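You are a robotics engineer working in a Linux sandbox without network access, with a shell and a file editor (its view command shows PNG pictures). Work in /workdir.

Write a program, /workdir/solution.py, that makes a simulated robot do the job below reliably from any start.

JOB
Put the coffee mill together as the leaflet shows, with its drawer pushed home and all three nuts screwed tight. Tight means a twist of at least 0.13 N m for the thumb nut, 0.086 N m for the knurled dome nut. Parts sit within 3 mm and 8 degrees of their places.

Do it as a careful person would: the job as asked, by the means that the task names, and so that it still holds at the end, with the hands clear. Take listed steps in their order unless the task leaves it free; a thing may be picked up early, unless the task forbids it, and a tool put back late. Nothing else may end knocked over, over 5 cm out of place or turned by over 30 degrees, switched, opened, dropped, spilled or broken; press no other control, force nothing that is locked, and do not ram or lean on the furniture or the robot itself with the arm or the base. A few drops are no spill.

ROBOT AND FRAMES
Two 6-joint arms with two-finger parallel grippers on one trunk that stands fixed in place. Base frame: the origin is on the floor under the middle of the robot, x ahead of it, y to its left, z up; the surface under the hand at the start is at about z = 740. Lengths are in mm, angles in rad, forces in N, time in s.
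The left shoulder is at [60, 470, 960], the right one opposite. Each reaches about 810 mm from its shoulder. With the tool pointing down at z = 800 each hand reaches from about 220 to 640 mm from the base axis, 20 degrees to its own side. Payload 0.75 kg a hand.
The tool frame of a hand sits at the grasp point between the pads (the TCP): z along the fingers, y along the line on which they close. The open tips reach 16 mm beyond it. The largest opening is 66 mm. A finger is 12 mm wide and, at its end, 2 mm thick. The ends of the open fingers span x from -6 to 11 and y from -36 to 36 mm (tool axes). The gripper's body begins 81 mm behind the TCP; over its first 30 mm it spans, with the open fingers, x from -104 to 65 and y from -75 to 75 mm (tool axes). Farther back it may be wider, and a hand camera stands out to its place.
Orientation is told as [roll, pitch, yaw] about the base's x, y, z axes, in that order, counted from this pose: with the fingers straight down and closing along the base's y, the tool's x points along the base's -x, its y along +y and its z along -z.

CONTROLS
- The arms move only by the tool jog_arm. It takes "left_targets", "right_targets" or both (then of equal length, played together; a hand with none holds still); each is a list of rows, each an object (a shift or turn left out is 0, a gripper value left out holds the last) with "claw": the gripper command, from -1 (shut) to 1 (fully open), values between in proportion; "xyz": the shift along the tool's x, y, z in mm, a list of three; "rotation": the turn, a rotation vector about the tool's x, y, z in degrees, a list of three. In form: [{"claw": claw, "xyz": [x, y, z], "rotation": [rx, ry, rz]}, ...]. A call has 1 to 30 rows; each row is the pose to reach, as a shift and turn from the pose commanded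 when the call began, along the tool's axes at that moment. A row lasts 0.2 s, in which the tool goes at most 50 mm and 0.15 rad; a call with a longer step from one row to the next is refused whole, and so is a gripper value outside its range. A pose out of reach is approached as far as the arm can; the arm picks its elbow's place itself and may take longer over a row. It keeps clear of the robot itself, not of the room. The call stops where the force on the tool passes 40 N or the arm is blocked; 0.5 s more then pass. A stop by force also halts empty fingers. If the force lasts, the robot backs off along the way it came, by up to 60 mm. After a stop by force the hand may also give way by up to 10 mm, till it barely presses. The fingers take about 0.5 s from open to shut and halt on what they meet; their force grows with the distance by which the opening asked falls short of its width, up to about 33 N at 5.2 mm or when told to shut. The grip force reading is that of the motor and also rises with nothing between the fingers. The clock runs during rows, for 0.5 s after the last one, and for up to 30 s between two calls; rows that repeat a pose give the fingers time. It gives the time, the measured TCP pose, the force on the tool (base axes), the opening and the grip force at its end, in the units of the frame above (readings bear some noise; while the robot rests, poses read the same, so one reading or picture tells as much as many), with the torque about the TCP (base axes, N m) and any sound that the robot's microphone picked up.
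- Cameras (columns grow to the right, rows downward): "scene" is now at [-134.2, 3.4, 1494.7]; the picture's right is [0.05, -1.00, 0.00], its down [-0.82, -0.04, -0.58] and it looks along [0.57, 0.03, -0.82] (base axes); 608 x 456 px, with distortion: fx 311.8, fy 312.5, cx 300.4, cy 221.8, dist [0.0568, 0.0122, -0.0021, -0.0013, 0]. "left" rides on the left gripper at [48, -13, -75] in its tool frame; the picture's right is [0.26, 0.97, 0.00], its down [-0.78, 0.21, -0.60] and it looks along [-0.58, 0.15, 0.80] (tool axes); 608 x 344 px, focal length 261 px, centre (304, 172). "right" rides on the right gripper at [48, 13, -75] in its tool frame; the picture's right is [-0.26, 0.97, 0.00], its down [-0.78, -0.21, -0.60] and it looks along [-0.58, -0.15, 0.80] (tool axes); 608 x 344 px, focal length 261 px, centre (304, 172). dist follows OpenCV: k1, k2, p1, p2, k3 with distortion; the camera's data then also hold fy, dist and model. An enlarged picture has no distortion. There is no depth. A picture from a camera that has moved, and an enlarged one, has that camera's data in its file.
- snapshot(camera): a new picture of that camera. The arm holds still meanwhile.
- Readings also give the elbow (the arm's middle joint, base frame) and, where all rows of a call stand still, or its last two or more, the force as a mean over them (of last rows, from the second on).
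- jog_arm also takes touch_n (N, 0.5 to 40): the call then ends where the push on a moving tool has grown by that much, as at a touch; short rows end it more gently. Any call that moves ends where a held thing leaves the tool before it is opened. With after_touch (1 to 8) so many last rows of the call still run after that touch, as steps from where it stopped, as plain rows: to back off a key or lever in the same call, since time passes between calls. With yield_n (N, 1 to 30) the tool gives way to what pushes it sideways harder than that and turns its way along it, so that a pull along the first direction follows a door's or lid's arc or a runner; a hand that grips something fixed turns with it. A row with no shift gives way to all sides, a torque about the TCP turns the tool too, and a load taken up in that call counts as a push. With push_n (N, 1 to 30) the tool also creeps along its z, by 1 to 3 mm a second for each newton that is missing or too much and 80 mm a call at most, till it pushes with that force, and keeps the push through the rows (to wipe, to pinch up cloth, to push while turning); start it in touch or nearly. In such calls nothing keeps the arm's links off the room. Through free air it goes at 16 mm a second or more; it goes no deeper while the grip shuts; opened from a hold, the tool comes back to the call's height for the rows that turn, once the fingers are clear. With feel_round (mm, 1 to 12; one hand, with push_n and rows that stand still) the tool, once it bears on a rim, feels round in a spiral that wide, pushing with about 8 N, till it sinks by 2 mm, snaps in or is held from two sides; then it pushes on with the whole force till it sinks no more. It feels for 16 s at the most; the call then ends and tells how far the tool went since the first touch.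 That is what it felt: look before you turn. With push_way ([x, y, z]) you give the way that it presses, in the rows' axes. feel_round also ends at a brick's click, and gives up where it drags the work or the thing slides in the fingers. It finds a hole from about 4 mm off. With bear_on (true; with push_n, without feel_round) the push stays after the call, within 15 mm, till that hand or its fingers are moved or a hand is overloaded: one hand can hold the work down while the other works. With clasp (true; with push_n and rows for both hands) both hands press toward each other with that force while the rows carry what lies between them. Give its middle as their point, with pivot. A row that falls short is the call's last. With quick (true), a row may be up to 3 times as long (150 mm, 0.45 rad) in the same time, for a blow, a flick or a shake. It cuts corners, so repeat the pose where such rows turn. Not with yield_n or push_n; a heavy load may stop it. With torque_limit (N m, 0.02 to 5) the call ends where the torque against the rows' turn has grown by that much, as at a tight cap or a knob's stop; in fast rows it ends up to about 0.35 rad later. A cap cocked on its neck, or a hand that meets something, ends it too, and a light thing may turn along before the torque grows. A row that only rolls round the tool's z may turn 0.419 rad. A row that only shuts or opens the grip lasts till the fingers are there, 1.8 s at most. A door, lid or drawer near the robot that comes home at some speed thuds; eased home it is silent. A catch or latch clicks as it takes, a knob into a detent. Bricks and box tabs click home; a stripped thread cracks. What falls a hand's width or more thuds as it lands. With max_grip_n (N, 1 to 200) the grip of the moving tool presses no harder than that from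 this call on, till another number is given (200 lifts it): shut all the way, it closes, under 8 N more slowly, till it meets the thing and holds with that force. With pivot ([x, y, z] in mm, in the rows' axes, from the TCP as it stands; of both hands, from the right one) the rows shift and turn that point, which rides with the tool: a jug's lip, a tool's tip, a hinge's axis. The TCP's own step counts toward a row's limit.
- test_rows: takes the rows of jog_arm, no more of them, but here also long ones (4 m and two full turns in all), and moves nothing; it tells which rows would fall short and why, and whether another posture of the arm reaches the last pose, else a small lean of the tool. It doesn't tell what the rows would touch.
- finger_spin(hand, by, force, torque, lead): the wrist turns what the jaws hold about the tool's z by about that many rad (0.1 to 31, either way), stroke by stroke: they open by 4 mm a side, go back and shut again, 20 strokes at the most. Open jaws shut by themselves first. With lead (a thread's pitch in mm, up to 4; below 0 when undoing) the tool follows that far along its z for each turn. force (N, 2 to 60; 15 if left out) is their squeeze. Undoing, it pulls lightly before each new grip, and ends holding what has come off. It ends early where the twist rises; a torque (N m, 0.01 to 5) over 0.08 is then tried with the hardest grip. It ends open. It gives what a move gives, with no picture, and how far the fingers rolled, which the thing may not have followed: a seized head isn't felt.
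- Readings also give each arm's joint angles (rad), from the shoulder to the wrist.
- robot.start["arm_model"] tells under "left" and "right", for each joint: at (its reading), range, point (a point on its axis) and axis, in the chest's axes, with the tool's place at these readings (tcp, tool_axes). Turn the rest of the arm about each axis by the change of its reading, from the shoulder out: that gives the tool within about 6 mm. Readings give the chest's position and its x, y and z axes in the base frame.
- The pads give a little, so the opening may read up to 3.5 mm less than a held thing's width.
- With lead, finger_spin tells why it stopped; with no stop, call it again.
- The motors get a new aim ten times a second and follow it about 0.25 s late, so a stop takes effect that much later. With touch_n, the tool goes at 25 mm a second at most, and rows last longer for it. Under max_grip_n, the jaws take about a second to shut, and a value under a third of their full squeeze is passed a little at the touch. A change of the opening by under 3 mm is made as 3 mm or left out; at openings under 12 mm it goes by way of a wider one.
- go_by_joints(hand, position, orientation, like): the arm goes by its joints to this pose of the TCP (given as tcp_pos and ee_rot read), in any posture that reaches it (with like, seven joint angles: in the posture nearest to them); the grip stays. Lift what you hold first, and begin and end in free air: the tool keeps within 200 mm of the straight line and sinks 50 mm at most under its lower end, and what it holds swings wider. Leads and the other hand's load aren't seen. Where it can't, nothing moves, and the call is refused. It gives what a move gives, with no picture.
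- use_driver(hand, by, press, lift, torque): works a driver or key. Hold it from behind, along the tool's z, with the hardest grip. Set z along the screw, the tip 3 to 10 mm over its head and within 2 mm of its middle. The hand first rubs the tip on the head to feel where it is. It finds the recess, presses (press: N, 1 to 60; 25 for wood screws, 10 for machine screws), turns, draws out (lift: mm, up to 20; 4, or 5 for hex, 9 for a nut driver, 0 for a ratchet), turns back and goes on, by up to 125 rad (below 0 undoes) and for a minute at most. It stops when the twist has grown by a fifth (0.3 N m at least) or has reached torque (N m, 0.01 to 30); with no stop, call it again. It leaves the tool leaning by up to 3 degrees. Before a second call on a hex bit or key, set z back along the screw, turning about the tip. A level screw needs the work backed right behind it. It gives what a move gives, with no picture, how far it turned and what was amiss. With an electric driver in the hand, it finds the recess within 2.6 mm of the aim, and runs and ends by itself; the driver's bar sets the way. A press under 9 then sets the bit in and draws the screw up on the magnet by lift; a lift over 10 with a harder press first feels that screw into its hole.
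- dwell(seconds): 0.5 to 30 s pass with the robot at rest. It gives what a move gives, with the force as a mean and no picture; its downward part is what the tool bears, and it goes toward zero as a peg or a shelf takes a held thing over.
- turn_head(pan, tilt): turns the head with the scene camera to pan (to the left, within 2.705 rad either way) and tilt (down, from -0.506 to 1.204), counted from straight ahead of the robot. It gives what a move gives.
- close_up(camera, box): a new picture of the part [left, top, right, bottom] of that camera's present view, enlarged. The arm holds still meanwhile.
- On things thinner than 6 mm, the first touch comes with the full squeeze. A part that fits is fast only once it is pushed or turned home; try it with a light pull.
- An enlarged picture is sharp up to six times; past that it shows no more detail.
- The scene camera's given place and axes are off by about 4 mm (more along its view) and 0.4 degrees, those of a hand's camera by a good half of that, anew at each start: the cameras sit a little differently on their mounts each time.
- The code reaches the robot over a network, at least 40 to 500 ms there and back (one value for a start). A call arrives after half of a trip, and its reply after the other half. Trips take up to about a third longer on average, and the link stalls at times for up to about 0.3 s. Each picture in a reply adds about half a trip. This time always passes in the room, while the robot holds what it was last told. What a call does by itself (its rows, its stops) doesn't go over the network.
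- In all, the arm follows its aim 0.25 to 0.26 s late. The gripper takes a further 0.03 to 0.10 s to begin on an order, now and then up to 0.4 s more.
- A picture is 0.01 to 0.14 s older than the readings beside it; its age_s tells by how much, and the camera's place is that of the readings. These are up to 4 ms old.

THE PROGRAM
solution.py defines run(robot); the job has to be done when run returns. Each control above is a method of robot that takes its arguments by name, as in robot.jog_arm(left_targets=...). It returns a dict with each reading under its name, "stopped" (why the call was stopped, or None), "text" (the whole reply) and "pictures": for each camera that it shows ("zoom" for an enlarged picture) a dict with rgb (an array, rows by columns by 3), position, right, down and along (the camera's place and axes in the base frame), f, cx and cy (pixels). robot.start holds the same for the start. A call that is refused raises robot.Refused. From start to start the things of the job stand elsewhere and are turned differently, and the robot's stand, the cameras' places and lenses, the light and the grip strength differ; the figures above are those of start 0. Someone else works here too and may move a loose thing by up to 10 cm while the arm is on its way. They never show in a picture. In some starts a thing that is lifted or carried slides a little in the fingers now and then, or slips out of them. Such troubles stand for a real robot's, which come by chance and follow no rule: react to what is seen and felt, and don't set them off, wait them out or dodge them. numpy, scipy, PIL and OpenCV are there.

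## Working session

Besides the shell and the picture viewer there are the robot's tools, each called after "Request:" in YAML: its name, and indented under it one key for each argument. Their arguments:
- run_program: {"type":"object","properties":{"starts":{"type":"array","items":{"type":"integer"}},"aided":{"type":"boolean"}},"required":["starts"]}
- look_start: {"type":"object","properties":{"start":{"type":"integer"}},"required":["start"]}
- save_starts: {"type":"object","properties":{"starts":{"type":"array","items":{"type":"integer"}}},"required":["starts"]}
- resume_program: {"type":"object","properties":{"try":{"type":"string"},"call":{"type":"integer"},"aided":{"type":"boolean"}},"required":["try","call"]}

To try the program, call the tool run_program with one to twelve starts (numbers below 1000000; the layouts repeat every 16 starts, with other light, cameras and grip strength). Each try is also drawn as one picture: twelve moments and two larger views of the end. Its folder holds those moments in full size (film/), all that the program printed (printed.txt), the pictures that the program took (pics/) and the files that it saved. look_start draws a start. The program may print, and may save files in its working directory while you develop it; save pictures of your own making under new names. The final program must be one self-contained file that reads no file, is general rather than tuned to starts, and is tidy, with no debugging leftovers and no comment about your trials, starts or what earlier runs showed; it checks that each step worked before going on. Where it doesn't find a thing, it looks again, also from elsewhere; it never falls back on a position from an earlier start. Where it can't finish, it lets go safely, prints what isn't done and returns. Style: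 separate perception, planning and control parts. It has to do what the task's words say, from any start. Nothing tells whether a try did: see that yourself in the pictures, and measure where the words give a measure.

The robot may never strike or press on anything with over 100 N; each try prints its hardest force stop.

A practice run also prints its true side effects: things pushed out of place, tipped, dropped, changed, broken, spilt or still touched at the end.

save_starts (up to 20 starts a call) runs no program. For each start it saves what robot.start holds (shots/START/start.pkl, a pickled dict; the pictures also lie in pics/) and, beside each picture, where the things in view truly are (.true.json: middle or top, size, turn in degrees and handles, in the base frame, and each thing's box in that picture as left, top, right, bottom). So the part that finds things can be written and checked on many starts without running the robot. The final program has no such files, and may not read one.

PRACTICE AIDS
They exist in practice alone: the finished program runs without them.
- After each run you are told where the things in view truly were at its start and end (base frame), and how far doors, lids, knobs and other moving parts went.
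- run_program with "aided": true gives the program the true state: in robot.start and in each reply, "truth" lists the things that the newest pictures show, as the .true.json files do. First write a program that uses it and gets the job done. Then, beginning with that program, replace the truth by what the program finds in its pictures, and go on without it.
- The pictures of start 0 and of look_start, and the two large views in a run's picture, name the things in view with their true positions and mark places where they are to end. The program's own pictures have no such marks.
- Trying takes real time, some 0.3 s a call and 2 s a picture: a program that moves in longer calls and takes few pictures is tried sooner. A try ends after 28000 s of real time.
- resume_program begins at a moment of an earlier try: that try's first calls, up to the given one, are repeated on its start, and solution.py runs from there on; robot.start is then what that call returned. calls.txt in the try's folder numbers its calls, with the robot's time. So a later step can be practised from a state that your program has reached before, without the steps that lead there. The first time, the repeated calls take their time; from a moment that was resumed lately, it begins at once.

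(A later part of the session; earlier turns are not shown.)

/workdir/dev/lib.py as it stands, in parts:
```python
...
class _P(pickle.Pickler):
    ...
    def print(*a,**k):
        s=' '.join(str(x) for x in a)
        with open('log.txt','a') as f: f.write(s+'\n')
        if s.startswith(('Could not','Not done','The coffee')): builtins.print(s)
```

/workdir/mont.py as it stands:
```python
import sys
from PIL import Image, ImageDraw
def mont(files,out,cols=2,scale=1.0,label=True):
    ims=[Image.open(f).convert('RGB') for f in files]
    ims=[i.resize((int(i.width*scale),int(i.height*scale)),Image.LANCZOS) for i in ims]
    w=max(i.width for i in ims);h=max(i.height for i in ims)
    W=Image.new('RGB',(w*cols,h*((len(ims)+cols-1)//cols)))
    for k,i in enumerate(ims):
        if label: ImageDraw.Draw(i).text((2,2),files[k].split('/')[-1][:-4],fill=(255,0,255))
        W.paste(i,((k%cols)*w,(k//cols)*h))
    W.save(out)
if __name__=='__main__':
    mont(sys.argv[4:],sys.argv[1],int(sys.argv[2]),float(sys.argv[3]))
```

```bash
cd /workdir && cat src/h_job.py
```

```text
# =============================================================================
# Control: both hands at the bench.
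# =============================================================================

BOX_DOUBT = doubt([8.0, 8.0, 0.3], [0.05, 0.05, 3.0])


class Job:
    """The hands with what is known of the bench, and the sightings that tie them together."""

    def __init__(self, robot):
        self.link = Link(robot)
        self.hands = {name: Hand(self.link, name) for name in ("left", "right")}
        self.arms = {name: hand.arm for name, hand in self.hands.items()}
        self.bench = Bench(self.link)

    def holder(self, name):
        """The hand that holds a part of a kind, if one does."""
        return next((hand for hand in self.hands.values() if hand.load and hand.load.kind.name == name), None)

    def park(self, hand):
        goal = shift(300.0, 470.0 * np.sign(hand.arm.shoulder[1]), 1080.0) @ TOOL_DOWN
        if length(gap(hand.pose, goal)[:3]) > 30:
            hand.travel_to(goal, self.bench.room(), opening=None if hand.load else FULL_OPENING)

    def make_way(self, hand):
        for other in self.hands.values():
            if other is not hand:
                self.park(other)

    def park_both(self):
        self.make_way(None)

    def look_round(self):
        self.park_both()
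        self.bench.photograph()
        self.bench.survey([hand.load for hand in self.hands.values() if hand.load])

    def sight_box(self, hand, reach, spread=BOX_DOUBT, view=None, screens=(), without=None):
        """Measures where the box is, and with that how the hand stands."""
        box = self.bench.box
        view = view or hand.look()
        shape = [(BOX, HERE), *(part.body for part in self.bench.fitted if part is not without)]
        fit = hand.locate(view, shape, level(box.pose), spread, reach, screens)
        if fit.score < 0.35:
            raise Trouble("the box is not where it was")
        box.pose = fit.pose
        return view

    def sight_part(self, hand, thing, reach, spread):
        view = hand.look(apply(thing.pose, thing.kind.mesh.corners), reach + 4.0)
        fit = hand.locate(view, thing.kind.shape, thing.pose, spread, reach, self.bench.bodies(thing), thing.kind.least)
        if fit.score < thing.kind.least:
            raise Trouble(f"the {thing.kind.name} is not where it was")
        thing.pose = fit.pose

    def sight_work(self, hand, reach=4.0, margin=None):
        """Measures, in one picture, how the part sits in the hand and where the box is."""
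        view = hand.look() if margin is None else hand.look(apply(hand.carried, hand.load.kind.mesh.corners), margin)
        hand.locate_load(view, self.bench.bodies() if reach < 10 else ())
        self.sight_box(hand, reach, view=view, screens=[(hand.load.kind.mesh, hand.carried)])

    def sight_crank(self):
        """Finds with the head's camera which way the crank points, in degrees from the box's x."""
        bench, crank = self.bench, self.bench.part("crank")
        view = bench.camera.close_up(bench.head, apply(bench.box.pose, [*circle(95.0, CRANK_Z + 36), *circle(100.0, 0.0)]))
        rest = [(BOX, HERE), *(part.body for part in bench.fitted if part is not crank)]
        box = fit_near([view], rest, bench.box.pose, doubt([3, 3, 3], 0.3), 8.0).pose
        guesses = [box @ upright(0.0, 0.0, CRANK_Z, yaw_of(crank.pose) + angle) for angle in range(-40, 41, 4)]
        fit = fit_best(view, crank.kind.shape, guesses, doubt(1.0, [1.0, 1.0, 3.0]), 2.5, [(mesh, box @ pose) for mesh, pose in rest])
        if fit.score < 0.25:
            raise Trouble("the crank is not in sight")
        crank.pose = upright(0.0, 0.0, CRANK_Z, yaw_of(inverse(box) @ fit.pose))
        print("  crank at %.1f (base %.1f) %.2f" % (yaw_of(crank.pose), yaw_of(fit.pose), fit.score))  #dev
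        return yaw_of(crank.pose)

    def sight_fitted(self, hand, part, spread, margin=None, backwards=()):
        """Fits a part where it should sit in the mill, else at some shifts from there, and gives its pose in the box's frame."""
        bench, mesh = self.bench, part.kind.mesh
        view = hand.look() if margin is None else hand.look(apply(bench.box.pose @ part.pose, mesh.corners), margin)
        self.sight_box(hand, 6.0, view=view, screens=[(mesh, bench.box.pose @ part.pose)], without=part)
        box = bench.box.pose
        others = [(BOX, box), *((other.kind.mesh, box @ other.pose) for other in bench.fitted if other is not part)]
        fit = fit_near([view], part.kind.shape, box @ part.pose, spread, 5.0, others, (0.0,))
        if fit.score < 0.45 and len(backwards):
            other = fit_best(view, part.kind.shape, [box @ shift(back) @ part.pose for back in backwards], spread, 4.0, others)
            fit = other if other.score > fit.score + 0.08 else fit
        fit.pose = inverse(box) @ fit.pose
        return fit


def pick(job, hand, thing, grip):
    """Takes a loose part and lifts it clear."""
    bench, kind = job.bench, thing.kind
    job.make_way(hand)
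    hand.travel_to(backed(thing.pose @ grip.pose, STAND_OFF), bench.room(), opening=FULL_OPENING)
    lean = 4.0 if kind.tips else 0.5
    job.sight_part(hand, thing, 20.0, doubt([5, 5, 2], [lean, lean, 6 if kind.period else 0.01]))
    hand.line(backed(thing.pose @ grip.pose, 24.0))
    job.sight_part(hand, thing, 4.0, doubt([1.5, 1.5, 1.5], [lean / 2, lean / 2, 3 if kind.period else 0.01]))
    tool = thing.pose @ grip.pose
    hand.line(backed(tool, 12.0), 6.0, opening=grip.opening)
    hand.line(tool, 5.0)
    hand.settle(tool, 0.7)
    held = inverse(hand.pose) @ thing.pose
    opening = hand.grip(0.0)
    print("  opening", opening, g6(tool, hand.pose), hand.reading("grip_force"))  #dev
    if not grip.holds(opening):
        hand.release(grip.opening)
        raise Trouble(f"the {kind.name} is not between the fingers")
    hand.load, hand.hold = Thing(kind, shift(0.0, -apply(held, grip.point)[1], 0.0) @ held), grip
    bench.loose.remove(thing)
    hand.line(raised(hand.pose, max(25.0, 10.0 + bench.room().depth_of(thing.body))), 6.0)
    hand.locate_load(hand.look(apply(hand.carried, kind.mesh.corners), 12.0))
    print("  held", g6(inverse(grip.pose), hand.load.pose), hand.opening)  #dev


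def put_down(job, hand, rests, onward=0.0):
    """Puts what a hand holds on the table, in the best of some poses."""
    bench, kind = job.bench, hand.load.kind
    cost, number = plan_place(hand.arm, hand.load.pose, rests, bench.room(), hand.opening + 14.0, onward)
    print("PUT", kind.name, np.round(rests[number][:3, 3]), round(yaw_of(rests[number])), round(tilt_of(rests[number])), cost)  #dev
    if cost == np.inf:
        raise Trouble(f"there is no room to put the {kind.name} down")
    job.make_way(hand)
    hand.travel_to(hand.tool_for(raised(rests[number], 25.0)), bench.room())
    hand.locate_load(hand.look(apply(hand.carried, kind.mesh.corners), 12.0))
    hand.line(hand.tool_for(raised(rests[number], 6.0)), 6.0)
    hand.line(hand.tool_for(raised(rests[number], -4.0)), 2.0)
    print("  put", g6(rests[number], hand.carried), hand.reading("wrist_force"))  #dev
    bench.loose.append(Thing(kind, shift(gap(rests[number], hand.carried)[:3] * [1, 1, 0]) @ rests[number]))
    hand.release(hand.opening + 14.0)


def take(job, name, goals):
    """The hand that holds a part of a kind, and the number of the goal that it can bring it to.
    Where no grip suits both ends of the way, the part is put down in between and taken anew."""
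    bench, arms, kind = job.bench, job.arms, KINDS[name]
    for bearable in (14.0, 20.0, 30.0, 60.0):
        hand = job.holder(name)
        if hand is None:
            thing = bench.nearest(name)
            room = bench.room(thing)
            choice = plan_pick(arms, thing, GRIPS[name], goals, room)
            if choice[0] > bearable:
                rests, onward = plan_rests(arms, kind, goals, room)
                detour = plan_pick(arms, thing, GRIPS[name] + SPARE_GRIPS.get(name, []), rests, room, onward)
                choice = min(choice, detour, key=lambda one: one[0])
            if choice[1] is None:
                raise Trouble(f"no hand can take the {name}")
            hand = job.hands[choice[1]]
            print("PICK", name, hand.name, round(tilt_of(thing.pose @ choice[2].pose @ TOOL_DOWN)), round(choice[0], 1))  #dev
            pick(job, hand, thing, choice[2])
        cost, number = plan_place(hand.arm, hand.load.pose, goals, bench.room(), hand.opening)
        if cost < bearable and hand.hold in GRIPS[name]:
            return hand, number
        put_down(job, hand, *plan_rests(arms, kind, goals, bench.room()))
    raise Trouble(f"the {name} cannot be brought to its place")


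DITHERS = [ORIGIN, ORIGIN, *circle(1.2, 0, 3), *circle(2.2, 0, 5)]
HEX_DITHERS = (0, 20, -20, 10, -10, 30, 0, 20, -20, 30)
DRAWER_DITHERS = ((0.0, 0.0), (0.0, 0.0), (0.0, 1.5), (1.2, 0.5), (-1.2, 0.5), (0.0, -1.2))
BLOCKED_N = 6.5


class Insertion:
    """A part in a hand on its way into its place."""

    def __init__(self, job, hand, step, place):
        self.job, self.hand, self.step, self.place = job, hand, step, place

    def aim(self, distance, off=HERE):
        """The tool's pose that holds the part so far short of its place."""
        return self.hand.tool_for(self.job.bench.box.pose @ self.step.short_of(self.place @ off, distance))

    def standing(self, off=HERE):
        """How far the part is beside its way, and how far short of its place."""
        return self.step.miss(self.place @ off, inverse(self.job.bench.box.pose) @ self.hand.carried)

    def come(self, off=HERE):
        """Brings the part before its way in. The hopper would hide the box there, so that is first sighted from aside."""
        job, hand, start = self.job, self.hand, self.aim(self.step.above, off)
        job.make_way(hand)
        if self.step.name == "hopper":
            across = unit(start[:3, 1] * [1, 1, 0]) * 80.0
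            aside = min(shift(across) @ start, shift(-across) @ start, key=lambda pose: strain(hand.arm, pose))
            hand.travel_to(aside, job.bench.room())
            job.sight_work(hand, 15.0)
            hand.line(self.aim(self.step.above, off))
            job.sight_work(hand, 6.0)
        else:
            hand.travel_to(start, job.bench.room())
            job.sight_work(hand, 15.0)

    def feed(self, distance, off=HERE):
        """Moves the part a little, and tells how it then stands."""
        hand = self.hand
        hand.nudge(self.aim(distance, off), apply(hand.load.pose, self.step.point), self.job.bench.box.pose[:3, :3] @ self.step.way)
        print("  feed %.1f" % distance, np.round(self.standing(off), 1), hand.reading("wrist_force"))  #dev
        return self.standing(off)

    def line_up(self, gate, off):
        """Brings the part straight before a gate."""
        if not gate + 4.0 < self.standing()[1] < gate + 14.0:
            self.hand.line(self.aim(gate + 10.0, off), 6.0)
        self.feed(min(self.standing()[1], gate + 8.0), off)
        self.job.sight_work(self.hand, margin=22.0)
        beside, short = self.standing(off)
        for _ in range(8):
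            if beside < 0.8 and short < gate + 4.0:
                break
            beside, short = self.feed(max(short - 2.5, gate + 2.5) if short > gate + 2.5 else max(short, gate + 0.7), off)

    def enter(self, gate):
        """Passes a gate. Where the part bears on the rim, it is lifted and tried a little aside."""
        on_hex = self.step.name == "crank" and gate == self.step.gates[-1]
        for dither, angle in zip(DITHERS, HEX_DITHERS):
            off = turn(Z, angle) if on_hex else shift(dither)
            self.line_up(gate, off)
            (beside, short), pushes = self.standing(off), 0
            for _ in range(7):
                beside, short = self.feed(short if pushes or (beside > 1.4 and short > gate - 1) else short - 2.5, off)
                if short < gate - 2.5:
                    self.place = self.place @ off if on_hex else self.place
                    return
                pushes += self.hand.reading("wrist_force")[2] > BLOCKED_N
                if pushes == 2 or (pushes and beside < 0.6):
                    break
            print("  BLOCKED", self.step.name, gate)  #dev
        raise Trouble(f"the {self.step.name} does not go in")

    def go_home(self):
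        """Passes the gates and lowers the part until it bears."""
        for _ in range(3):
            for gate in self.step.gates:
                if self.standing()[1] > gate - 2.5:
                    self.enter(gate)
            self.hand.line(self.aim(-1.0), 4.0)
            for _ in range(3):
                if self.standing()[1] < 1.5 or self.hand.reading("wrist_force")[2] > BLOCKED_N:
                    break
                self.feed(-1.0)
            self.job.sight_work(self.hand, margin=22.0)
            print("  seen", np.round(self.standing(), 1), self.hand.reading("wrist_force"))  #dev
            if self.standing()[1] < 2.8:
                return
        raise Trouble(f"the {self.step.name} does not go home")

    def slide_in(self):
        """Brings the drawer into its opening and half way home. Where it meets the wall, it is tried a little aside."""
        for aside, up in DRAWER_DITHERS:
            for distance, height in ((106.0, 5.0), (101.0, 4.0), (97.0, 2.5), (94.0, 1.0), (92.0, 0.3), (89.0, 0.3), (85.0, 0.3)):
                self.feed(distance, shift(aside, 0.0, height + up))
                if distance == 101.0:
                    self.job.sight_work(self.hand)
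            self.hand.line(self.aim(79.0, shift(Z * 0.5)), 3.0)
            self.job.sight_work(self.hand, 9.0)
            if self.standing()[1] < 84.0:
                self.hand.line(self.aim(48.0, shift(Z)), 5.0)
                self.job.sight_work(self.hand, 9.0)
                return
            print("  BLOCKED drawer", self.standing())  #dev
            self.hand.line(self.aim(102.0, shift(Z * 2.0)), 5.0)
        raise Trouble("the drawer does not go in")

    def carry_out(self, action):
        """Does an action with the part, and takes the hand clear if that goes wrong."""
        try:
            action()
        except Trouble:
            if self.hand.load:
                self.hand.line(self.aim(self.step.above), 6.0)
            else:
                self.hand.release(self.hand.hold.width + 14.0)
            raise

    def let_go(self):
        """Leaves the part in its place, and gives it as it sits in the box's frame."""
        hand, kind = self.hand, self.hand.load.kind
        twist = yaw_of(inverse(self.job.bench.box.pose @ self.place) @ hand.carried)
        hand.release(hand.opening + 14.0)
        return Thing(kind, self.place @ turn(Z, twist if kind.name in ("spindle", "crank") else 0.0))


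class Screwing:
    """A hand that turns a nut down its thread, stroke by stroke."""

    def __init__(self, job, nut, thread):
        self.job, self.nut, self.thread = job, nut, thread
        self.seat = np.r_[nut.pose[:2, 3], thread.seat]
        name, self.stance = plan_strokes({name: job.arms[name] for name in thread.hands}, job.bench.box.pose, self.seat, thread)
        self.hand, self.width, self.idle = job.hands[name], GRIPS[nut.kind.name][0].width, []

    def tool(self, angle):
        return self.job.bench.box.pose @ self.stance @ turn(Z, angle, PIVOT)

    def come(self):
        """Brings the open fingers round the nut."""
        job, hand = self.job, self.hand
        hand.travel_to(backed(self.tool(0.0), 50.0), job.bench.room(), opening=FULL_OPENING)
        job.sight_box(hand, 15.0)
        hand.line(backed(self.tool(0.0), 20.0))
        job.sight_box(hand, 5.0)
        hand.line(backed(self.tool(0.0), 12.0), 6.0, opening=self.width + 16.0)
        hand.line(self.tool(0.0), 5.0)
        hand.settle(self.tool(0.0), 0.9, PIVOT)
        hand.grip(self.width + 7.0)

    def height(self):
        """Looks how far the nut stands over its seat, and sets the hand round it anew."""
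        hand = self.hand
        hand.roll(self.tool(0.0), PIVOT, quick=True)
        hand.grip(self.width + 16.0)
        fit = self.job.sight_fitted(hand, self.nut, doubt([0.5, 0.5, 3.0], 0.7), 30.0)
        if fit.score < 0.25:
            raise Trouble(f"the {self.nut.kind.name} is not on its thread")
        self.nut.pose = shift(*self.seat[:2], fit.pose[2, 3])
        print("  off", g6(self.tool(0.0), hand.pose))  #dev
        hand.settle(self.tool(0.0), 1.5, PIVOT)
        hand.grip(self.width + 7.0)
        print("  height %.1f" % (fit.pose[2, 3] - self.seat[2]), np.round(self.idle[-6:], 2))  #dev
        return fit.pose[2, 3] - self.seat[2]

    def take_hold(self, angle):
        for _ in range(3):
            self.hand.roll(self.tool(angle), PIVOT, quick=True)
            if -4.0 < self.hand.grip(0.0) - self.width < 2.0:
                return
            print("  MISSED", self.hand.opening, g6(self.tool(angle), self.hand.pose))  #dev
            self.hand.grip(self.width + 7.0)
            self.height()
        raise Trouble(f"the {self.nut.kind.name} is not between the fingers")

    def stroke(self):
        """Turns the nut on by a quarter, and tells whether it went freely."""
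        self.take_hold(-STROKE)
        free = self.hand.roll(self.tool(STROKE), PIVOT, torque_limit=0.1)["stopped"] is None
        self.idle += [self.hand.twist] if free else []
        self.hand.grip(self.width + 7.0)
        return free

    def tighten(self):
        """Turns the nut on in small steps up to the wanted twist, and gives the twist that it bore."""
        friction, twists, borne = np.median(self.idle or [0.1]), [], 0.0
        self.take_hold(-26.0)
        for angle in np.arange(-20.0, 31.0, 5.0):
            self.hand.roll(self.tool(angle), PIVOT)
            twists.append(self.hand.twist - friction)
            borne = max(borne, sum(twists[-3:]) / 3)
            if borne >= self.thread.wanted or self.hand.opening < self.width - 4.0:
                break
        print("  twists", np.round(twists, 2), round(friction, 3), self.hand.opening)  #dev
        self.hand.grip(self.width + 7.0)
        return borne

    def screw_down(self):
        """Runs the nut down, and tightens it when it bears on its seat."""
        for _ in range(12):
            free = all(self.stroke() for _ in range(7))
            if self.height() < 3.0 and not free:
                twists = [self.tighten()]
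                while len(twists) < 4 and 0.05 < twists[-1] < self.thread.wanted:
                    twists.append(self.tighten())
                if max(twists) >= self.thread.least + 0.04:
                    return
        raise Trouble(f"the {self.nut.kind.name} does not come tight")

    def turn_spindle(self, angle):
        """Turns the tight nut, and with it the spindle and the crank, by up to a stroke to the left."""
        half = np.clip(angle / 2, -STROKE, STROKE)
        self.take_hold(half)
        self.hand.roll(self.tool(-half), PIVOT, rows_each=2)
        self.hand.grip(self.width + 7.0)
        return 2 * half

    def leave(self):
        self.hand.roll(self.tool(0.0), PIVOT, quick=True)
        self.hand.grip(self.width + 16.0)
        self.hand.line(backed(self.hand.pose, 50.0))
```

```bash
cd /workdir && cat src/i_steps.py src/j_run.py; cat dev/lib.py dev/x.py solution.py build.py
```

```text
# =============================================================================
# Control: the steps of the job.
# =============================================================================


def get_bearings(job):
    """Measures the cameras' and joints' errors, and finds the parts and the front of the box."""
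    bench = job.bench
    for hand in job.hands.values():
        hand.find_mount()
    job.look_round()
    surveyed, places, views = bench.box.pose, [], []
    for hand in job.hands.values():
        bench.box.pose = level(surveyed)
        hand.travel_to(plan_viewpoint(hand.arm, apply(bench.box.pose, Z * 50), 190.0), bench.room())
        view = job.sight_box(hand, 45.0, doubt([12.0, 12.0, 0.3], [0.05, 0.05, 0.7]))
        places.append(bench.box.pose)
        views.append((view, bench.box.pose))
        job.park(hand)
    bench.box.pose = surveyed
    bench.aim_head(between(*places, 0.5))
    bench.box.pose = level(between(*places, 0.5))
    bench.survey()
    views.append((bench.plan, bench.box.pose))
    if sum(opening_shows(view, box) - opening_shows(view, box @ turn(Z, 180)) for view, box in views) < 0:
        bench.box.pose = bench.box.pose @ turn(Z, 180)


def empty_hands(job):
    for hand in job.hands.values():
        if hand.load:
            put_down(job, hand, list_rests(hand.load.kind, job.bench.room()))


def move_box(job, within=12.0):
    """Slides the empty box to where both hands reach it, with its opening to the left."""
    bench = job.bench
    for _ in range(7):
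        box = level(bench.box.pose)
        way = plan_box_way(box, Room(bench.bodies(bench.box) + bench.boards))
        miss = gap(box, way[-1])
        if length(miss[:2]) < within and abs(np.degrees(miss[5])) < within / 2:
            return
        empty_hands(job)
        name, grip, stroke = plan_box_stroke(job.arms, way, bench.room(bench.box))
        if name is None:
            raise Trouble("no hand can take the box")
        hand = job.hands[name]
        job.make_way(hand)
        hand.travel_to(backed(box @ grip.pose, STAND_OFF), bench.room(), opening=grip.opening)
        job.sight_box(hand, 20.0)
        hand.line(backed(bench.box.pose @ grip.pose, 20.0))
        job.sight_box(hand, 6.0)
        hand.settle(backed(bench.box.pose @ grip.pose, 18.0), 1.0)
        hand.line(bench.box.pose @ grip.pose, 6.0)
        hand.settle(bench.box.pose @ grip.pose, 1.5)
        hand.grip(0.0)
        held = inverse(level(bench.box.pose)) @ hand.pose
        path = [hand.joints_for(pose @ held) for pose in stroke[1:]]
        for part in np.array_split(path, 1 + len(path) // 20):
            if hand.play(part)["stopped"]:
                break
        bench.box.pose = level(hand.pose @ inverse(held))
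        hand.grip(grip.opening)
        hand.line(backed(hand.pose, 45.0))
        job.sight_box(hand, 15.0)
    raise Trouble("the box does not come to its place")


def fit_drawer(job, step):
    """Slides the drawer half way in."""
    bench, place = job.bench, step.places[0]
    move_box(job, 30.0)
    hand, _ = take(job, "drawer", [bench.box.pose @ step.short_of(place, 46.0)])
    insertion = Insertion(job, hand, step, place)
    insertion.come(shift(Z * 6.0))
    insertion.carry_out(insertion.slide_in)
    print("  drawer", g6(place, inverse(bench.box.pose) @ hand.carried), hand.reading("wrist_force"))  #dev
    bench.fitted.append(Thing(KINDS["drawer"], step.short_of(place, insertion.standing()[1])))
    hand.release(FULL_OPENING)


def push_drawer(job, step):
    """Pushes the drawer with a fingertip on either side of its knob, until it is seen to be home."""
    bench, hand, place = job.bench, job.hands["left"], step.places[0]
    drawer = bench.part("drawer")

    def before(pose, distance, height=0.0):
        return raised(bench.box.pose @ step.short_of(pose, distance) @ DRAWER_PUSH.pose, height)

    job.make_way(hand)
    hand.travel_to(before(drawer.pose, 45.0, 15.0), bench.room(), opening=FULL_OPENING)
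    job.sight_box(hand, 15.0, without=drawer, screens=[(DRAWER, bench.box.pose @ drawer.pose)])
    for beyond in (3.0, 5.0, 7.0, None):
        fit = job.sight_fitted(hand, drawer, doubt([0.5, 3, 0.5], 0.5), backwards=np.outer(np.arange(-60.0, 60.0, 4.0), Y))
        print("  CHECK drawer", g6(place, fit.pose), round(fit.score, 2))  #dev
        if fit.score < 0.3:
            raise Trouble("the drawer is not in sight")
        short = step.miss(place, fit.pose)[1]
        drawer.pose = place if short < 1.5 else step.short_of(place, short)
        if short < 1.5:
            return
        if beyond:
            hand.line(before(drawer.pose, 20.0), opening=DRAWER_PUSH.opening)
            hand.settle(before(drawer.pose, 16.0), 1.5)
            hand.line(before(place, 8.0), 6.0)
            hand.line(before(place, -beyond), 2.0)
            hand.line(before(place, 45.0, 15.0), opening=FULL_OPENING)
            drawer.pose = place
    raise Trouble("the drawer does not go home")


def fit_part(job, step):
    """Lowers a part into its place. One that is then seen to sit badly is taken out again."""
    bench, droop = job.bench, 1.8 if step.name == "crank" else 1.0
    for _ in range(3):
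        places = plan_places(step, bench)
        hand, number = take(job, step.name, [bench.box.pose @ place for place in places])
        insertion = Insertion(job, hand, step, places[number])
        insertion.come()
        insertion.carry_out(insertion.go_home)
        part = insertion.let_go()
        fit = job.sight_fitted(hand, part, doubt(2.0, 5.0 if step.name == "crank" else 2.0),
                               backwards=np.outer(np.arange(3.0, step.gates[0] + 6.0, 3.0), Z))
        print("  CHECK", step.name, g6(part.pose, fit.pose), round(fit.score, 2))  #dev
        if fit.score < 0.25:
            raise Trouble(f"the {step.name} is not seen in its place")
        beside, short = step.miss(part.pose, fit.pose)
        if beside < 3.0 * droop and short < (4.0 if step.thread else 2.8) and tilt_of(fit.pose) < 7.0 * droop:
            bench.fitted.append(Thing(part.kind, fit.pose) if step.name == "crank" else part)
            return
        bench.loose.append(Thing(part.kind, bench.box.pose @ fit.pose))
    raise Trouble(f"the {step.name} does not stay in its place")


def screw_thumb_nut(job, step):
    screwing = Screwing(job, job.bench.part(step.name), step.thread)
    job.make_way(screwing.hand)
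    screwing.come()
    try:
        screwing.screw_down()
    finally:
        screwing.leave()


def screw_dome_nut(job, step):
    """The spindle turns freely, so the left hand stands in the crank's way meanwhile."""
    bench, left = job.bench, job.hands["left"]
    left.travel_to(raised(backed(plan_block(bench.box.pose), 80.0), 30.0), bench.room(), opening=FULL_OPENING)
    job.sight_box(left, 30.0)
    left.line(backed(plan_block(bench.box.pose), 50.0))
    job.sight_box(left, 8.0)
    left.grip(0.0)
    left.line(plan_block(bench.box.pose), 8.0)
    left.settle(plan_block(bench.box.pose), 2.5)
    screwing = Screwing(job, bench.part(step.name), step.thread)
    try:
        screwing.come()
        bench.part("crank").pose = upright(0.0, 0.0, CRANK_Z, BLOCK_HEADING + 14.0 - yaw_of(bench.box.pose))
        screwing.screw_down()
    finally:
        screwing.leave()
        left.line(backed(shift(left.pose[:3, 1] * -8.0) @ left.pose, 70.0))
        job.park(left)


def point_crank(job, step):
    """Turns the crank to the side that the leaflet shows."""
    crank, screwing = job.bench.part("crank"), Screwing(job, job.bench.part(step.name), step.thread)
    angle = -job.sight_crank()
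    screwing.come()
    try:
        for _ in range(6):
            crank.pose = turn(Z, screwing.turn_spindle(angle)) @ crank.pose
            angle = -job.sight_crank()
            if abs(angle) < 2.0:
                return
    finally:
        screwing.leave()
    if abs(angle) > 6.0:
        raise Trouble("the crank does not stay where it is turned")

# =============================================================================
# The job.
# =============================================================================

TRIES = 4
TASKS = [("find the parts", get_bearings, None), ("bring the box within reach", move_box, None),
         ("put in the drawer", fit_drawer, STEPS[0]), ("push the drawer home", push_drawer, STEPS[0]),
         ("put in the ring burr", fit_part, STEPS[1]), ("put in the spindle", fit_part, STEPS[2]),
         ("put on the hopper", fit_part, STEPS[3]),
         ("put on the first thumb nut", fit_part, STEPS[4]), ("tighten the first thumb nut", screw_thumb_nut, STEPS[4]),
         ("put on the second thumb nut", fit_part, STEPS[5]), ("tighten the second thumb nut", screw_thumb_nut, STEPS[5]),
         ("put on the crank", fit_part, STEPS[6]),
         ("put on the dome nut", fit_part, STEPS[7]), ("tighten the dome nut", screw_dome_nut, STEPS[7]),
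         ("turn the crank as the leaflet shows", point_crank, STEPS[7]),
         ("see that the drawer is still home", push_drawer, STEPS[0])]


def attempt(job, name, action, step):
    """Does a task. After trouble it looks at the whole bench again and starts the task anew."""
    for number in range(TRIES):
        try:
            if number:
                job.look_round()
            action(job, *([step] if step else []))
            return True
        except Trouble as trouble:
            print(f"Could not {name}: {trouble}.")
            on_trouble(job)  #dev
    return False


def work(job, tasks):
    for number, task in enumerate(tasks):
        if not attempt(job, *task):
            return [name for name, _, _ in tasks[number:]]
        on_done(job, task[0])  #dev
    return []


def run(robot):
    job = Job(robot)
    undone = work(job, TASKS)
    for action in (empty_hands, Job.park_both):
        try:
            action(job)
        except Trouble as trouble:
            print(f"Could not clear the hands: {trouble}.")
    print("Not done: " + ", ".join(undone) + "." if undone else "The coffee mill is put together.")
import json, glob, pickle, sys, time, os
from PIL import Image
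for _f in sorted(glob.glob('/workdir/src/*.py')): exec(compile(open(_f).read(),_f,'exec'))
np.set_printoptions(precision=2,suppress=True,linewidth=200)
def load(path):
    path=path[:-4] if path.endswith('.png') else path
    d=json.load(open(path+'.json')); d['rgb']=np.array(Image.open(path+'.png').convert('RGB')); return View(d)
def draw(view,bodies,screens=(),scale=1,gamma=0.7,spacing=3,img=None,col=(0,255,0)):
    if img is None:
        img=(255*(view.rgb/255.)**gamma).astype(np.uint8); img=cv2.resize(img,None,fx=scale,fy=scale,interpolation=cv2.INTER_CUBIC)
    if bodies:
        o=Outline(view,bodies,screens,spacing=spacing,most=3000)
        for p in o.pixels:
            x,y=np.round((p+.5)*scale-.5).astype(int); img[y:y+(2 if scale>1.6 else 1),x:x+(2 if scale>1.6 else 1)]=col
    return img
def sheet(imgs,out,cols=2):
    h=max(i.shape[0] for i in imgs); w=max(i.shape[1] for i in imgs)
    W=np.zeros((h*((len(imgs)+cols-1)//cols),w*cols,3),np.uint8)
    for k,i in enumerate(imgs): W[(k//cols)*h:(k//cols)*h+i.shape[0],(k%cols)*w:(k%cols)*w+i.shape[1]]=i
    Image.fromarray(W).save(out)
def g6(a,b): return gap(a,b)*np.r_[1,1,1,57.3,57.3,57.3]
def true_pose(t,mesh):
    """pose from a truth item (tilt direction unknown)"""
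    T=upright(*t['centre'],t['yaw']); return T@shift(-mesh.middle)
def pack(v): return dict(rgb=v.rgb,f=v.focal,cx=v.centre[0]+.5,cy=v.centre[1]+.5,right=v.pose[:3,0],down=v.pose[:3,1],along=v.pose[:3,2],position=v.pose[:3,3])
_fit_near=fit_near; LOG={'n':0,'link':None,'on':True}
def fit_near(views,shape,expected,cov,reach,screens=(),*a,**k):
    f=_fit_near(views,shape,expected,cov,reach,screens,*a,**k)
    if LOG['on'] and sys._getframe(1).f_code.co_name!='fit_best' and sys._getframe(2).f_code.co_name!='fit_best':
        LOG['n']+=1; nm=[k.name for k in KINDS.values() if k.mesh is shape[0][0]]; nm=nm[0] if nm else 'other'
        print('  [%d] %s %.2f n%d'%(LOG['n'],nm,f.score,f.count),np.round(g6(expected,f.pose),1))
        os.makedirs('fits',exist_ok=True)
        im=draw(views[0],[(m,expected@p) for m,p in shape],screens,col=(255,0,255),spacing=9)
        Image.fromarray(draw(views[0],[(m,f.pose@p) for m,p in shape],screens,img=im,spacing=4)).save('fits/%03d.png'%LOG['n'])
    return f
_call=Link.call
def _counted(self,name,**k):
    self.count=getattr(self,'count',0)+1
    r=_call(self,name,**k)
    if r.get('truth'): self.truth=r['truth']
    if r.get('stopped'): print('  STOP',self.count,name,r['stopped'])
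    for line in r['text'].split('\n'):
        if 'sound' in line or 'heard' in line: print('  SOUND',self.count,line)
    return r
Link.call=_counted
def truth(job,*names):
    T=job.link.call('snapshot',camera='scene').get('truth',[])
    for t in T:
        if any(n in t['name'] for n in names): print('  TRUE',t['name'],t['centre'],t['yaw'],t.get('tilt'),{k:v for k,v in t.items() if k not in('name','centre','yaw','tilt','size','box','foot_top_z')})
    return T
class _P(pickle.Pickler):
    def persistent_id(s,o):
        if isinstance(o,Link): return 'link'
        for n,v in globals().items():
            if o is v and isinstance(v,(Mesh,type)): return 'g:'+n
        if isinstance(o,Kind): return 'k:'+o.name
        if isinstance(o,Mesh):
            for n,v in BOARDS.items():
                if o is v: return 'b:'+n
def save(job,tag):
    if job.bench: views,job.bench.views,job.bench.plan=job.bench.views,[],None
    with open(tag+'.pkl','wb') as f: _P(f).dump((job.link.count,job))
    job.bench.views=views
    print('== SAVED',tag,'call',job.link.count)
def restore(robot,path):
    link=Link(robot)
    class U(pickle.Unpickler):
        def persistent_load(s,p): return link if p=='link' else {'g':globals(),'k':KINDS,'b':BOARDS}[p[0]][p[2:]]
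    link.count,job=U(open(path,'rb')).load()
    return job
def on_trouble(job):
    T=job.link.call('snapshot',camera='scene').get('truth',[])
    print('  TROUBLE call',job.link.count,'; '.join('%s %s y%s t%s'%(t['name'].split()[-2 if 'nut' in t['name'] else -1],[int(v) for v in t['centre']],t['yaw'],t.get('tilt')) for t in T if 'board' not in t['name']))
    if job.bench: save(job,'trouble%d'%job.link.count)
def on_done(job,name):
    print('DONE',name,'t=%d'%job.link.readings['time_s']); save(job,'t%02d'%[t[0] for t in TASKS].index(name))
import builtins
def quiet():
    global print
    def print(*a,**k):
        s=' '.join(str(x) for x in a)
        with open('log.txt','a') as f: f.write(s+'\n')
        if s.startswith(('Could not','Not done','The coffee')): builtins.print(s)
def rows(hand,R,**k):
    return hand.link.call('jog_arm',**{hand.name+'_targets':R},**k)
def roll(hand,deg,**k):
    n=int(np.ceil(abs(deg)/k.pop('rate',23)))
    return rows(hand,[{'rotation':[0,0,deg*(i+1)/n]} for i in range(n)],**k)
def tr(job,*names):
    T=job.link.call('snapshot',camera='scene').get('truth',[])
    return [(t['name'][-5:],*t['centre'],t['yaw']) for t in T if (any(n in t['name'] for n in names) and t['centre'][2]>800) or 'box' in t['name']]
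def tq(hand,n=4):
    v=[hand.reading('ft_torque')[2]]
    for i in range(n): hand.link.call('dwell',seconds=0.5); v.append(hand.reading('ft_torque')[2])
    return np.array(v)
def trace(job):
    _play=Hand.play
    def play(self,*a,**k):
        r=_play(self,*a,**k)
        print('   z %.1f'%(self.pose[2,3]), 'slack',np.round(self.slack*1000),'q',np.round(self.joints*1000), self.reading('wrist_force'), 'tw %.2f'%self.twist)
        return r
    Hand.play=play
exec(open('/workdir/dev/lib.py').read()); exec(open('/workdir/dev/x.py').read()); quiet()
def run(robot):
    job=Job(robot)
    undone=work(job,[t for t in TASKS if not t[0].startswith(('tighten','turn the'))])
    print("Not done: "+", ".join(undone) if undone else "The coffee mill is laid together")
"""python3 build.py [OUT]: joins src/*.py into one file without the #dev lines."""
import glob, sys
text = "\n".join(open(f).read() for f in sorted(glob.glob("/workdir/src/*.py")))
text = "".join(line for line in text.splitlines(True) if not line.rstrip().endswith("#dev"))
compile(text, "solution", "exec")
open(sys.argv[1] if len(sys.argv) > 1 else "/workdir/solution.py", "w").write(text)
```

```bash
cd /workdir && ls runs | tail -14; grep -n "" runs/036_start17/log.txt | sed -n '/second thumb nut/,$p' | cut -c1-220 | head -150
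```

```text
035_start8
035_start9
036_start0
036_start10
036_start12
036_start13
036_start14
036_start15
036_start17
036_start2
036_start3
036_start4
036_start5
036_start8
201:DONE put on the second thumb nut t=387
202:== SAVED t09 call 259
203:PICK crank right 0 1.9
204:  [91] crank 0.53 n209 [-0.   1.2  0.8  0.5  0.1  0.1]
205:  [92] crank 0.57 n260 [ 0.3  0.   0.7 -0.5 -0.  -0.2]
206:  opening 19.8 [ 0.2   0.59 -0.97 -0.    0.02 -0.46] 25.4
207:  [93] crank 0.64 n247 [ 0.3  0.2  0.  -0.1  0.2  0.2]
208:  held [-0.02  0.04 -0.82  0.    0.09 -0.55] 19.8
209:  [94] crank 0.47 n202 [-0.   0.1 -0.1  0.4  0.   0.3]
210:  [95] box 0.56 n293 [ 0.9 -1.3 -0.2 -0.1 -0.2 -0. ]
211:  feed 30.2 [ 0.8 29.5] [-4.4 -5.6  0. ]
212:  [96] crank 0.46 n227 [ 0.   0.2 -0.1  0.2 -0.2  0. ]
213:  [97] box 0.52 n248 [ 0.3  0.6 -0.3  0.  -0.  -0.1]
214:  feed 27.3 [ 2.4 28.7] [1.5 2.6 2.6]
215:  feed 26.2 [ 0.9 25.8] [1.2 2.1 2.8]
216:  feed 24.7 [ 0.8 22.6] [-1.1 -1.9  1.5]
217:  feed 22.9 [ 0.8 22.1] [-1.1 -1.7  1.9]
218:  feed 22.9 [ 0.6 22.1] [-0.4 -1.6  1.7]
219:  feed 19.6 [ 0.9 17.9] [-0.8 -0.8  2.1]
220:  feed 17.9 [ 0.8 17.8] [ 0.  -1.2  1.2]
221:  [98] crank 0.45 n225 [ 0.1 -0.2  0.3 -0.2 -0.2  0. ]
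222:  [99] box 0.53 n241 [ 0.1 -0.4 -0.2 -0.   0.   0.1]
223:  feed 15.8 [ 2.4 17.2] [-1.7  0.3  3.1]
224:  feed 14.7 [ 1.5 13.9] [-0.3  2.9  2.1]
225:  feed 13.9 [ 1.1 12.8] [1.5 3.5 2.2]
226:  feed 12.8 [ 1.2 12.6] [-3.5 -3.7  0.7]
227:  feed 12.6 [ 0.1 11.7] [0.8 3.4 1. ]
228:  feed 9.2 [ 1.4 11.5] [-0.6  0.   3. ]
229:  feed 11.5 [0.2 9.3] [1.6 3.4 1.9]
230:  feed 6.8 [1.1 4.6] [-3.5 -5.  -0.1]
231:  [100] crank 0.43 n212 [ 0.1 -0.3  0.6 -0.4 -0.3 -0.1]
232:  [101] box 0.46 n239 [-0.4  0.1  0.2 -0.1  0.  -0.1]
233:  seen [1.1 0.6] [ 0.5 -0.2  3.2]
234:  [102] box 0.57 n287 [ 0.2 -0.1 -0.3 -0.  -0.1  0.1]
235:  [103] crank 0.43 n144 [ 2.  -2.  -0.8 -2.6 -1.9  0. ]
236:  CHECK crank [-0.35  0.77  4.42  6.58  6.81 -0.37] 0.51
237:PICK crank right 4 2.1
238:  [104] crank 0.47 n196 [-0.8  0.6 -1.9  0.6  0.3  0.1]
239:  [105] crank 0.48 n252 [ 0.6  0.2  0.3  0.1  0.3 -0. ]
240:  opening 19.8 [ 0.1   0.04 -0.44  0.01  0.38 -0.09] 25.5
241:  [106] crank 0.45 n234 [-0.2  0.  -1.6  0.3  0.3 -0.1]
242:  held [-0.54  0.07  1.07  0.23 -0.36  0.2 ] 19.8
243:  [107] crank 0.47 n190 [-0.1  0.5 -0.7  0.7 -0.1 -0.1]
244:  [108] box 0.55 n288 [-0.1 -0.   0.3 -0.  -0.1 -0.1]
245:  feed 30.2 [ 0.7 29.9] [-2.6 -2.7  1.4]
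246:  [109] crank 0.49 n209 [-0.   0.  -0.1  0.1 -0.1  0.1]
247:  [110] box 0.56 n209 [-0.5 -0.9 -0.2 -0.1  0.  -0.1]
248:  feed 27.5 [ 1.  28.4] [-0.1  1.1  2.8]
249:  feed 25.9 [ 0.4 25.7] [-1.8 -1.1  1.8]
250:  feed 23.2 [ 1.7 21.1] [-4.8 -6.4 -1.4]
251:  feed 18.6 [ 0.7 20.2] [-0.7  1.7  2.2]
252:  feed 17.7 [ 0.4 16.5] [1.3 3.5 3. ]
253:  feed 16.5 [ 0.2 16.1] [1.7 1.3 1.8]
254:  [111] crank 0.45 n206 [-0.1  0.1 -0.2  0.1 -0.2 -0.1]
255:  [112] box 0.54 n222 [ 0.5 -0.   0.4 -0.  -0.  -0.1]
256:  feed 13.9 [ 1.  14.3] [-0.5 -0.1  3. ]
257:  feed 13.9 [ 0.3 13.6] [0.4 0.6 1.9]
258:  feed 11.1 [ 0.7 11.4] [-2.1 -4.3  1.2]
259:  feed 8.9 [ 1.  10.1] [1.  1.2 2. ]
260:  feed 7.6 [0.3 6.4] [1.8 2.5 2.1]
261:  [113] crank 0.44 n197 [ 0.2 -0.4  0.7 -0.5 -0.3 -0. ]
262:  [114] box 0.52 n229 [ 0.3  0.5  0.   0.1 -0.   0. ]
263:  seen [0.8 0.2] [0.5 0.6 2.2]
264:  [115] box 0.53 n286 [-0.3  0.1 -0.5 -0.1 -0.   0.2]
265:  [116] crank 0.52 n132 [-0.4  0.4  1.3 -6.1 -5.6  0.3]
266:  CHECK crank [ 0.42 -0.36  1.26  5.96  5.79  0.26] 0.52
267:DONE put on the crank t=476
268:== SAVED t11 call 330
269:PICK dome nut right 10 1.3
270:  [117] dome nut 0.52 n158 [-0.8  3.7  3.6  0.3  0.7 -0.1]
271:  [118] dome nut 0.40 n249 [ 0.2  0.  -0.4 -0.   0.4 -0.2]
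272:  opening 20.6 [ 0.55  0.45 -0.36  0.07  0.02 -0.02] 25.0
273:  [119] dome nut 0.50 n192 [-0.2 -0.4 -0.9 -0.5  0.5 -0.1]
274:  held [-0.17  0.13 -0.06 -0.19 -0.64  0.04] 20.6
275:  [120] dome nut 0.53 n78 [ 0.1 -0.1  0.4  0.   0.1  0. ]
276:  [121] box 0.56 n306 [ 2.8  0.3 -0.4 -0.1 -0.4  0.5]
277:  feed 13.4 [ 0.3 13.3] [-0.5 -2.3  1.5]
278:  [122] dome nut 0.61 n137 [-0.1  0.  -0.1  0.   0.3 -0. ]
279:  [123] box 0.45 n290 [ 0.3 -0.  -0.  -0.1 -0.  -0.1]
280:  feed 10.7 [1.4 9.1] [0.9 2.  2.6]
281:  feed 7.9 [0.6 7.2] [0.7 0.3 2. ]
282:  feed 4.7 [0.6 3.6] [1.7 1.1 3.3]
283:  feed 1.1 [1.3 0. ] [-0.2 -3.   2.1]
284:  [124] dome nut 0.59 n133 [ 0.  -0.1  0.   0.3  0.3  0. ]
285:  [125] box 0.42 n270 [ 0.  -0.4  0.   0.  -0.1  0. ]
286:  seen [ 0.4 -0.1] [1.7 5.  6.9]
287:  [126] box 0.55 n310 [-0.3  0.4 -0.7 -0.  -0.   0.3]
288:  [127] dome nut 0.39 n60 [-0.   0.6  0.6 -0.7  0.1 -0. ]
289:  CHECK dome nut [ 0.9   0.56  7.34 -0.87 -0.07  0.16] 0.51
290:PICK dome nut right 10 1.4
291:  [128] dome nut 0.46 n154 [ 0.5  0.  -1.6 -0.1 -0.   0. ]
292:  [129] dome nut 0.51 n243 [ 0.2  1.  -3.6 -0.3 -0.   0.1]
293:  opening 21.0 [ 0.79  0.01 -1.3  -0.01 -0.12  0.33] 25.1
294:  [130] dome nut 0.56 n190 [ 0.  -0.1 -1.6 -0.4 -0.2 -0. ]
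295:  held [-0.27  0.14  0.81 -0.38  0.37  0.32] 21.0
296:  [131] dome nut 0.61 n79 [ 0.   0.  -0.2  0.4  0.2  0. ]
297:  [132] box 0.49 n285 [ 3.3 -4.1  1.7 -0.2 -0.  -4.1]
298:  feed 13.4 [ 2.  18.7] [-1.6  2.  10.9]
299:  [133] dome nut 0.58 n138 [-0.1  0.   0.4  0.1  0.2 -0. ]
300:  [134] box 0.46 n217 [ 0.9 -0.1  0.2  0.1 -0.2 -0.1]
301:  feed 16.6 [ 1.5 18.9] [-1.   4.7 13.3]
302:  feed 16.4 [ 0.6 16.8] [-2.1  2.5 15.1]
303:  feed 14.3 [ 0.8 15.4] [-0.6  2.9 17.2]
304:  feed 12.9 [2.  9.9] [ 0.1  4.  13.3]
305:  feed 7.9 [7.1 0.2] [2.2 4.5 7.8]
306:  feed 6.1 [2.  5.6] [ 4.9  8.5 -1.9]
307:  feed 6.1 [0.7 6.6] [-0.3 -2.7 -3.4]
308:  feed 4.1 [0.4 6.7] [ -3.6 -12.4   1.8]
309:  feed 4.2 [1.  6.3] [-1.3 -7.   3.4]
310:  feed 3.8 [1.4 5.3] [ -4.2 -12.2   4.9]
311:  feed 2.8 [0.6 1. ] [ 0.8 -3.5  5.9]
312:  [135] dome nut 0.40 n145 [ 1.5 -2.8  2.9 -0.5 -0.4  0. ]
313:  [136] box 0.26 n196 [ 0.1  0.4  0.  -0.2 -0.2 -0.2]
314:Could not put on the dome nut: the box is not where it was.
315:  TROUBLE call 386 box [297, -83, 791] y175.0 t0; drawer [299, -54, 769] y175.0 t0; burr [297, -83, 827] y-5.0 t0; spindle [295, -78, 868] y-105.0 t14; hopper [295, -79, 857] y-140.0 t8; crank [259, -40, 901] y137.0 
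316:== SAVED trouble386 call 386
317:  [137] box 0.37 n374 [ 2.3 -3.8 -3.3  0.  -0.1  0.3]
318:  [138] dome nut 0.52 n83 [ 0.  -0.2  0.7  0.1  0.2 -0.1]
319:  [139] box 0.29 n322 [-3.2  2.7  0.2 -0.3  0.1 -0.7]
320:Could not put on the dome nut: the box is not where it was.
321:  TROUBLE call 396 box [297, -83, 791] y175.0 t0; drawer [299, -54, 769] y175.0 t0; burr [297, -83, 827] y-5.0 t0; spindle [295, -78, 868] y-105.0 t14; hopper [295, -79, 857] y-140.0 t8; crank [259, -40, 901] y137.0 
322:== SAVED trouble396 call 396
323:  [140] box 0.37 n368 [ 0.2 -0.1 -3.5 -0.1 -0.1  0.1]
324:  [141] dome nut 0.53 n83 [-0.  -0.1  0.4 -0.2 -0.2 -0. ]
325:  [142] box 0.29 n320 [-2.4  2.9  0.  -0.4 -0.1 -0.6]
326:Could not put on the dome nut: the box is not where it was.
327:  TROUBLE call 406 box [297, -83, 791] y175.0 t0; drawer [299, -54, 769] y175.0 t0; burr [297, -83, 827] y-5.0 t0; spindle [295, -78, 868] y-105.0 t14; hopper [295, -79, 857] y-140.0 t8; crank [259, -40, 901] y137.0 
328:== SAVED trouble406 call 406
329:  [143] box 0.37 n368 [ 0.  -0.  -3.2 -0.  -0.1  0.2]
330:  [144] dome nut 0.52 n84 [ 0.  -0.1  0.1 -0.2 -0.2 -0. ]
331:  [145] box 0.30 n319 [-2.9  2.6  0.4 -0.4  0.  -0.8]
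332:Could not put on the dome nut: the box is not where it was.
333:  TROUBLE call 416 box [297, -83, 791] y175.0 t0; drawer [299, -54, 769] y175.0 t0; burr [297, -83, 827] y-5.0 t0; spindle [295, -78, 868] y-105.0 t14; hopper [295, -79, 857] y-140.0 t8; crank [259, -40, 901] y137.0 
334:== SAVED trouble416 call 416
335:Not done: put on the dome nut, see that the drawer is still home
```

```bash
cd /workdir && python3 mont.py pics/m.png 2 1.3 runs/036_start17/fits/{126,127,128,129,130,132}.png && python3 -c "
from PIL import Image; print(Image.open('/workdir/pics/m.png').size)"
```

```text
(1580, 1341)
```

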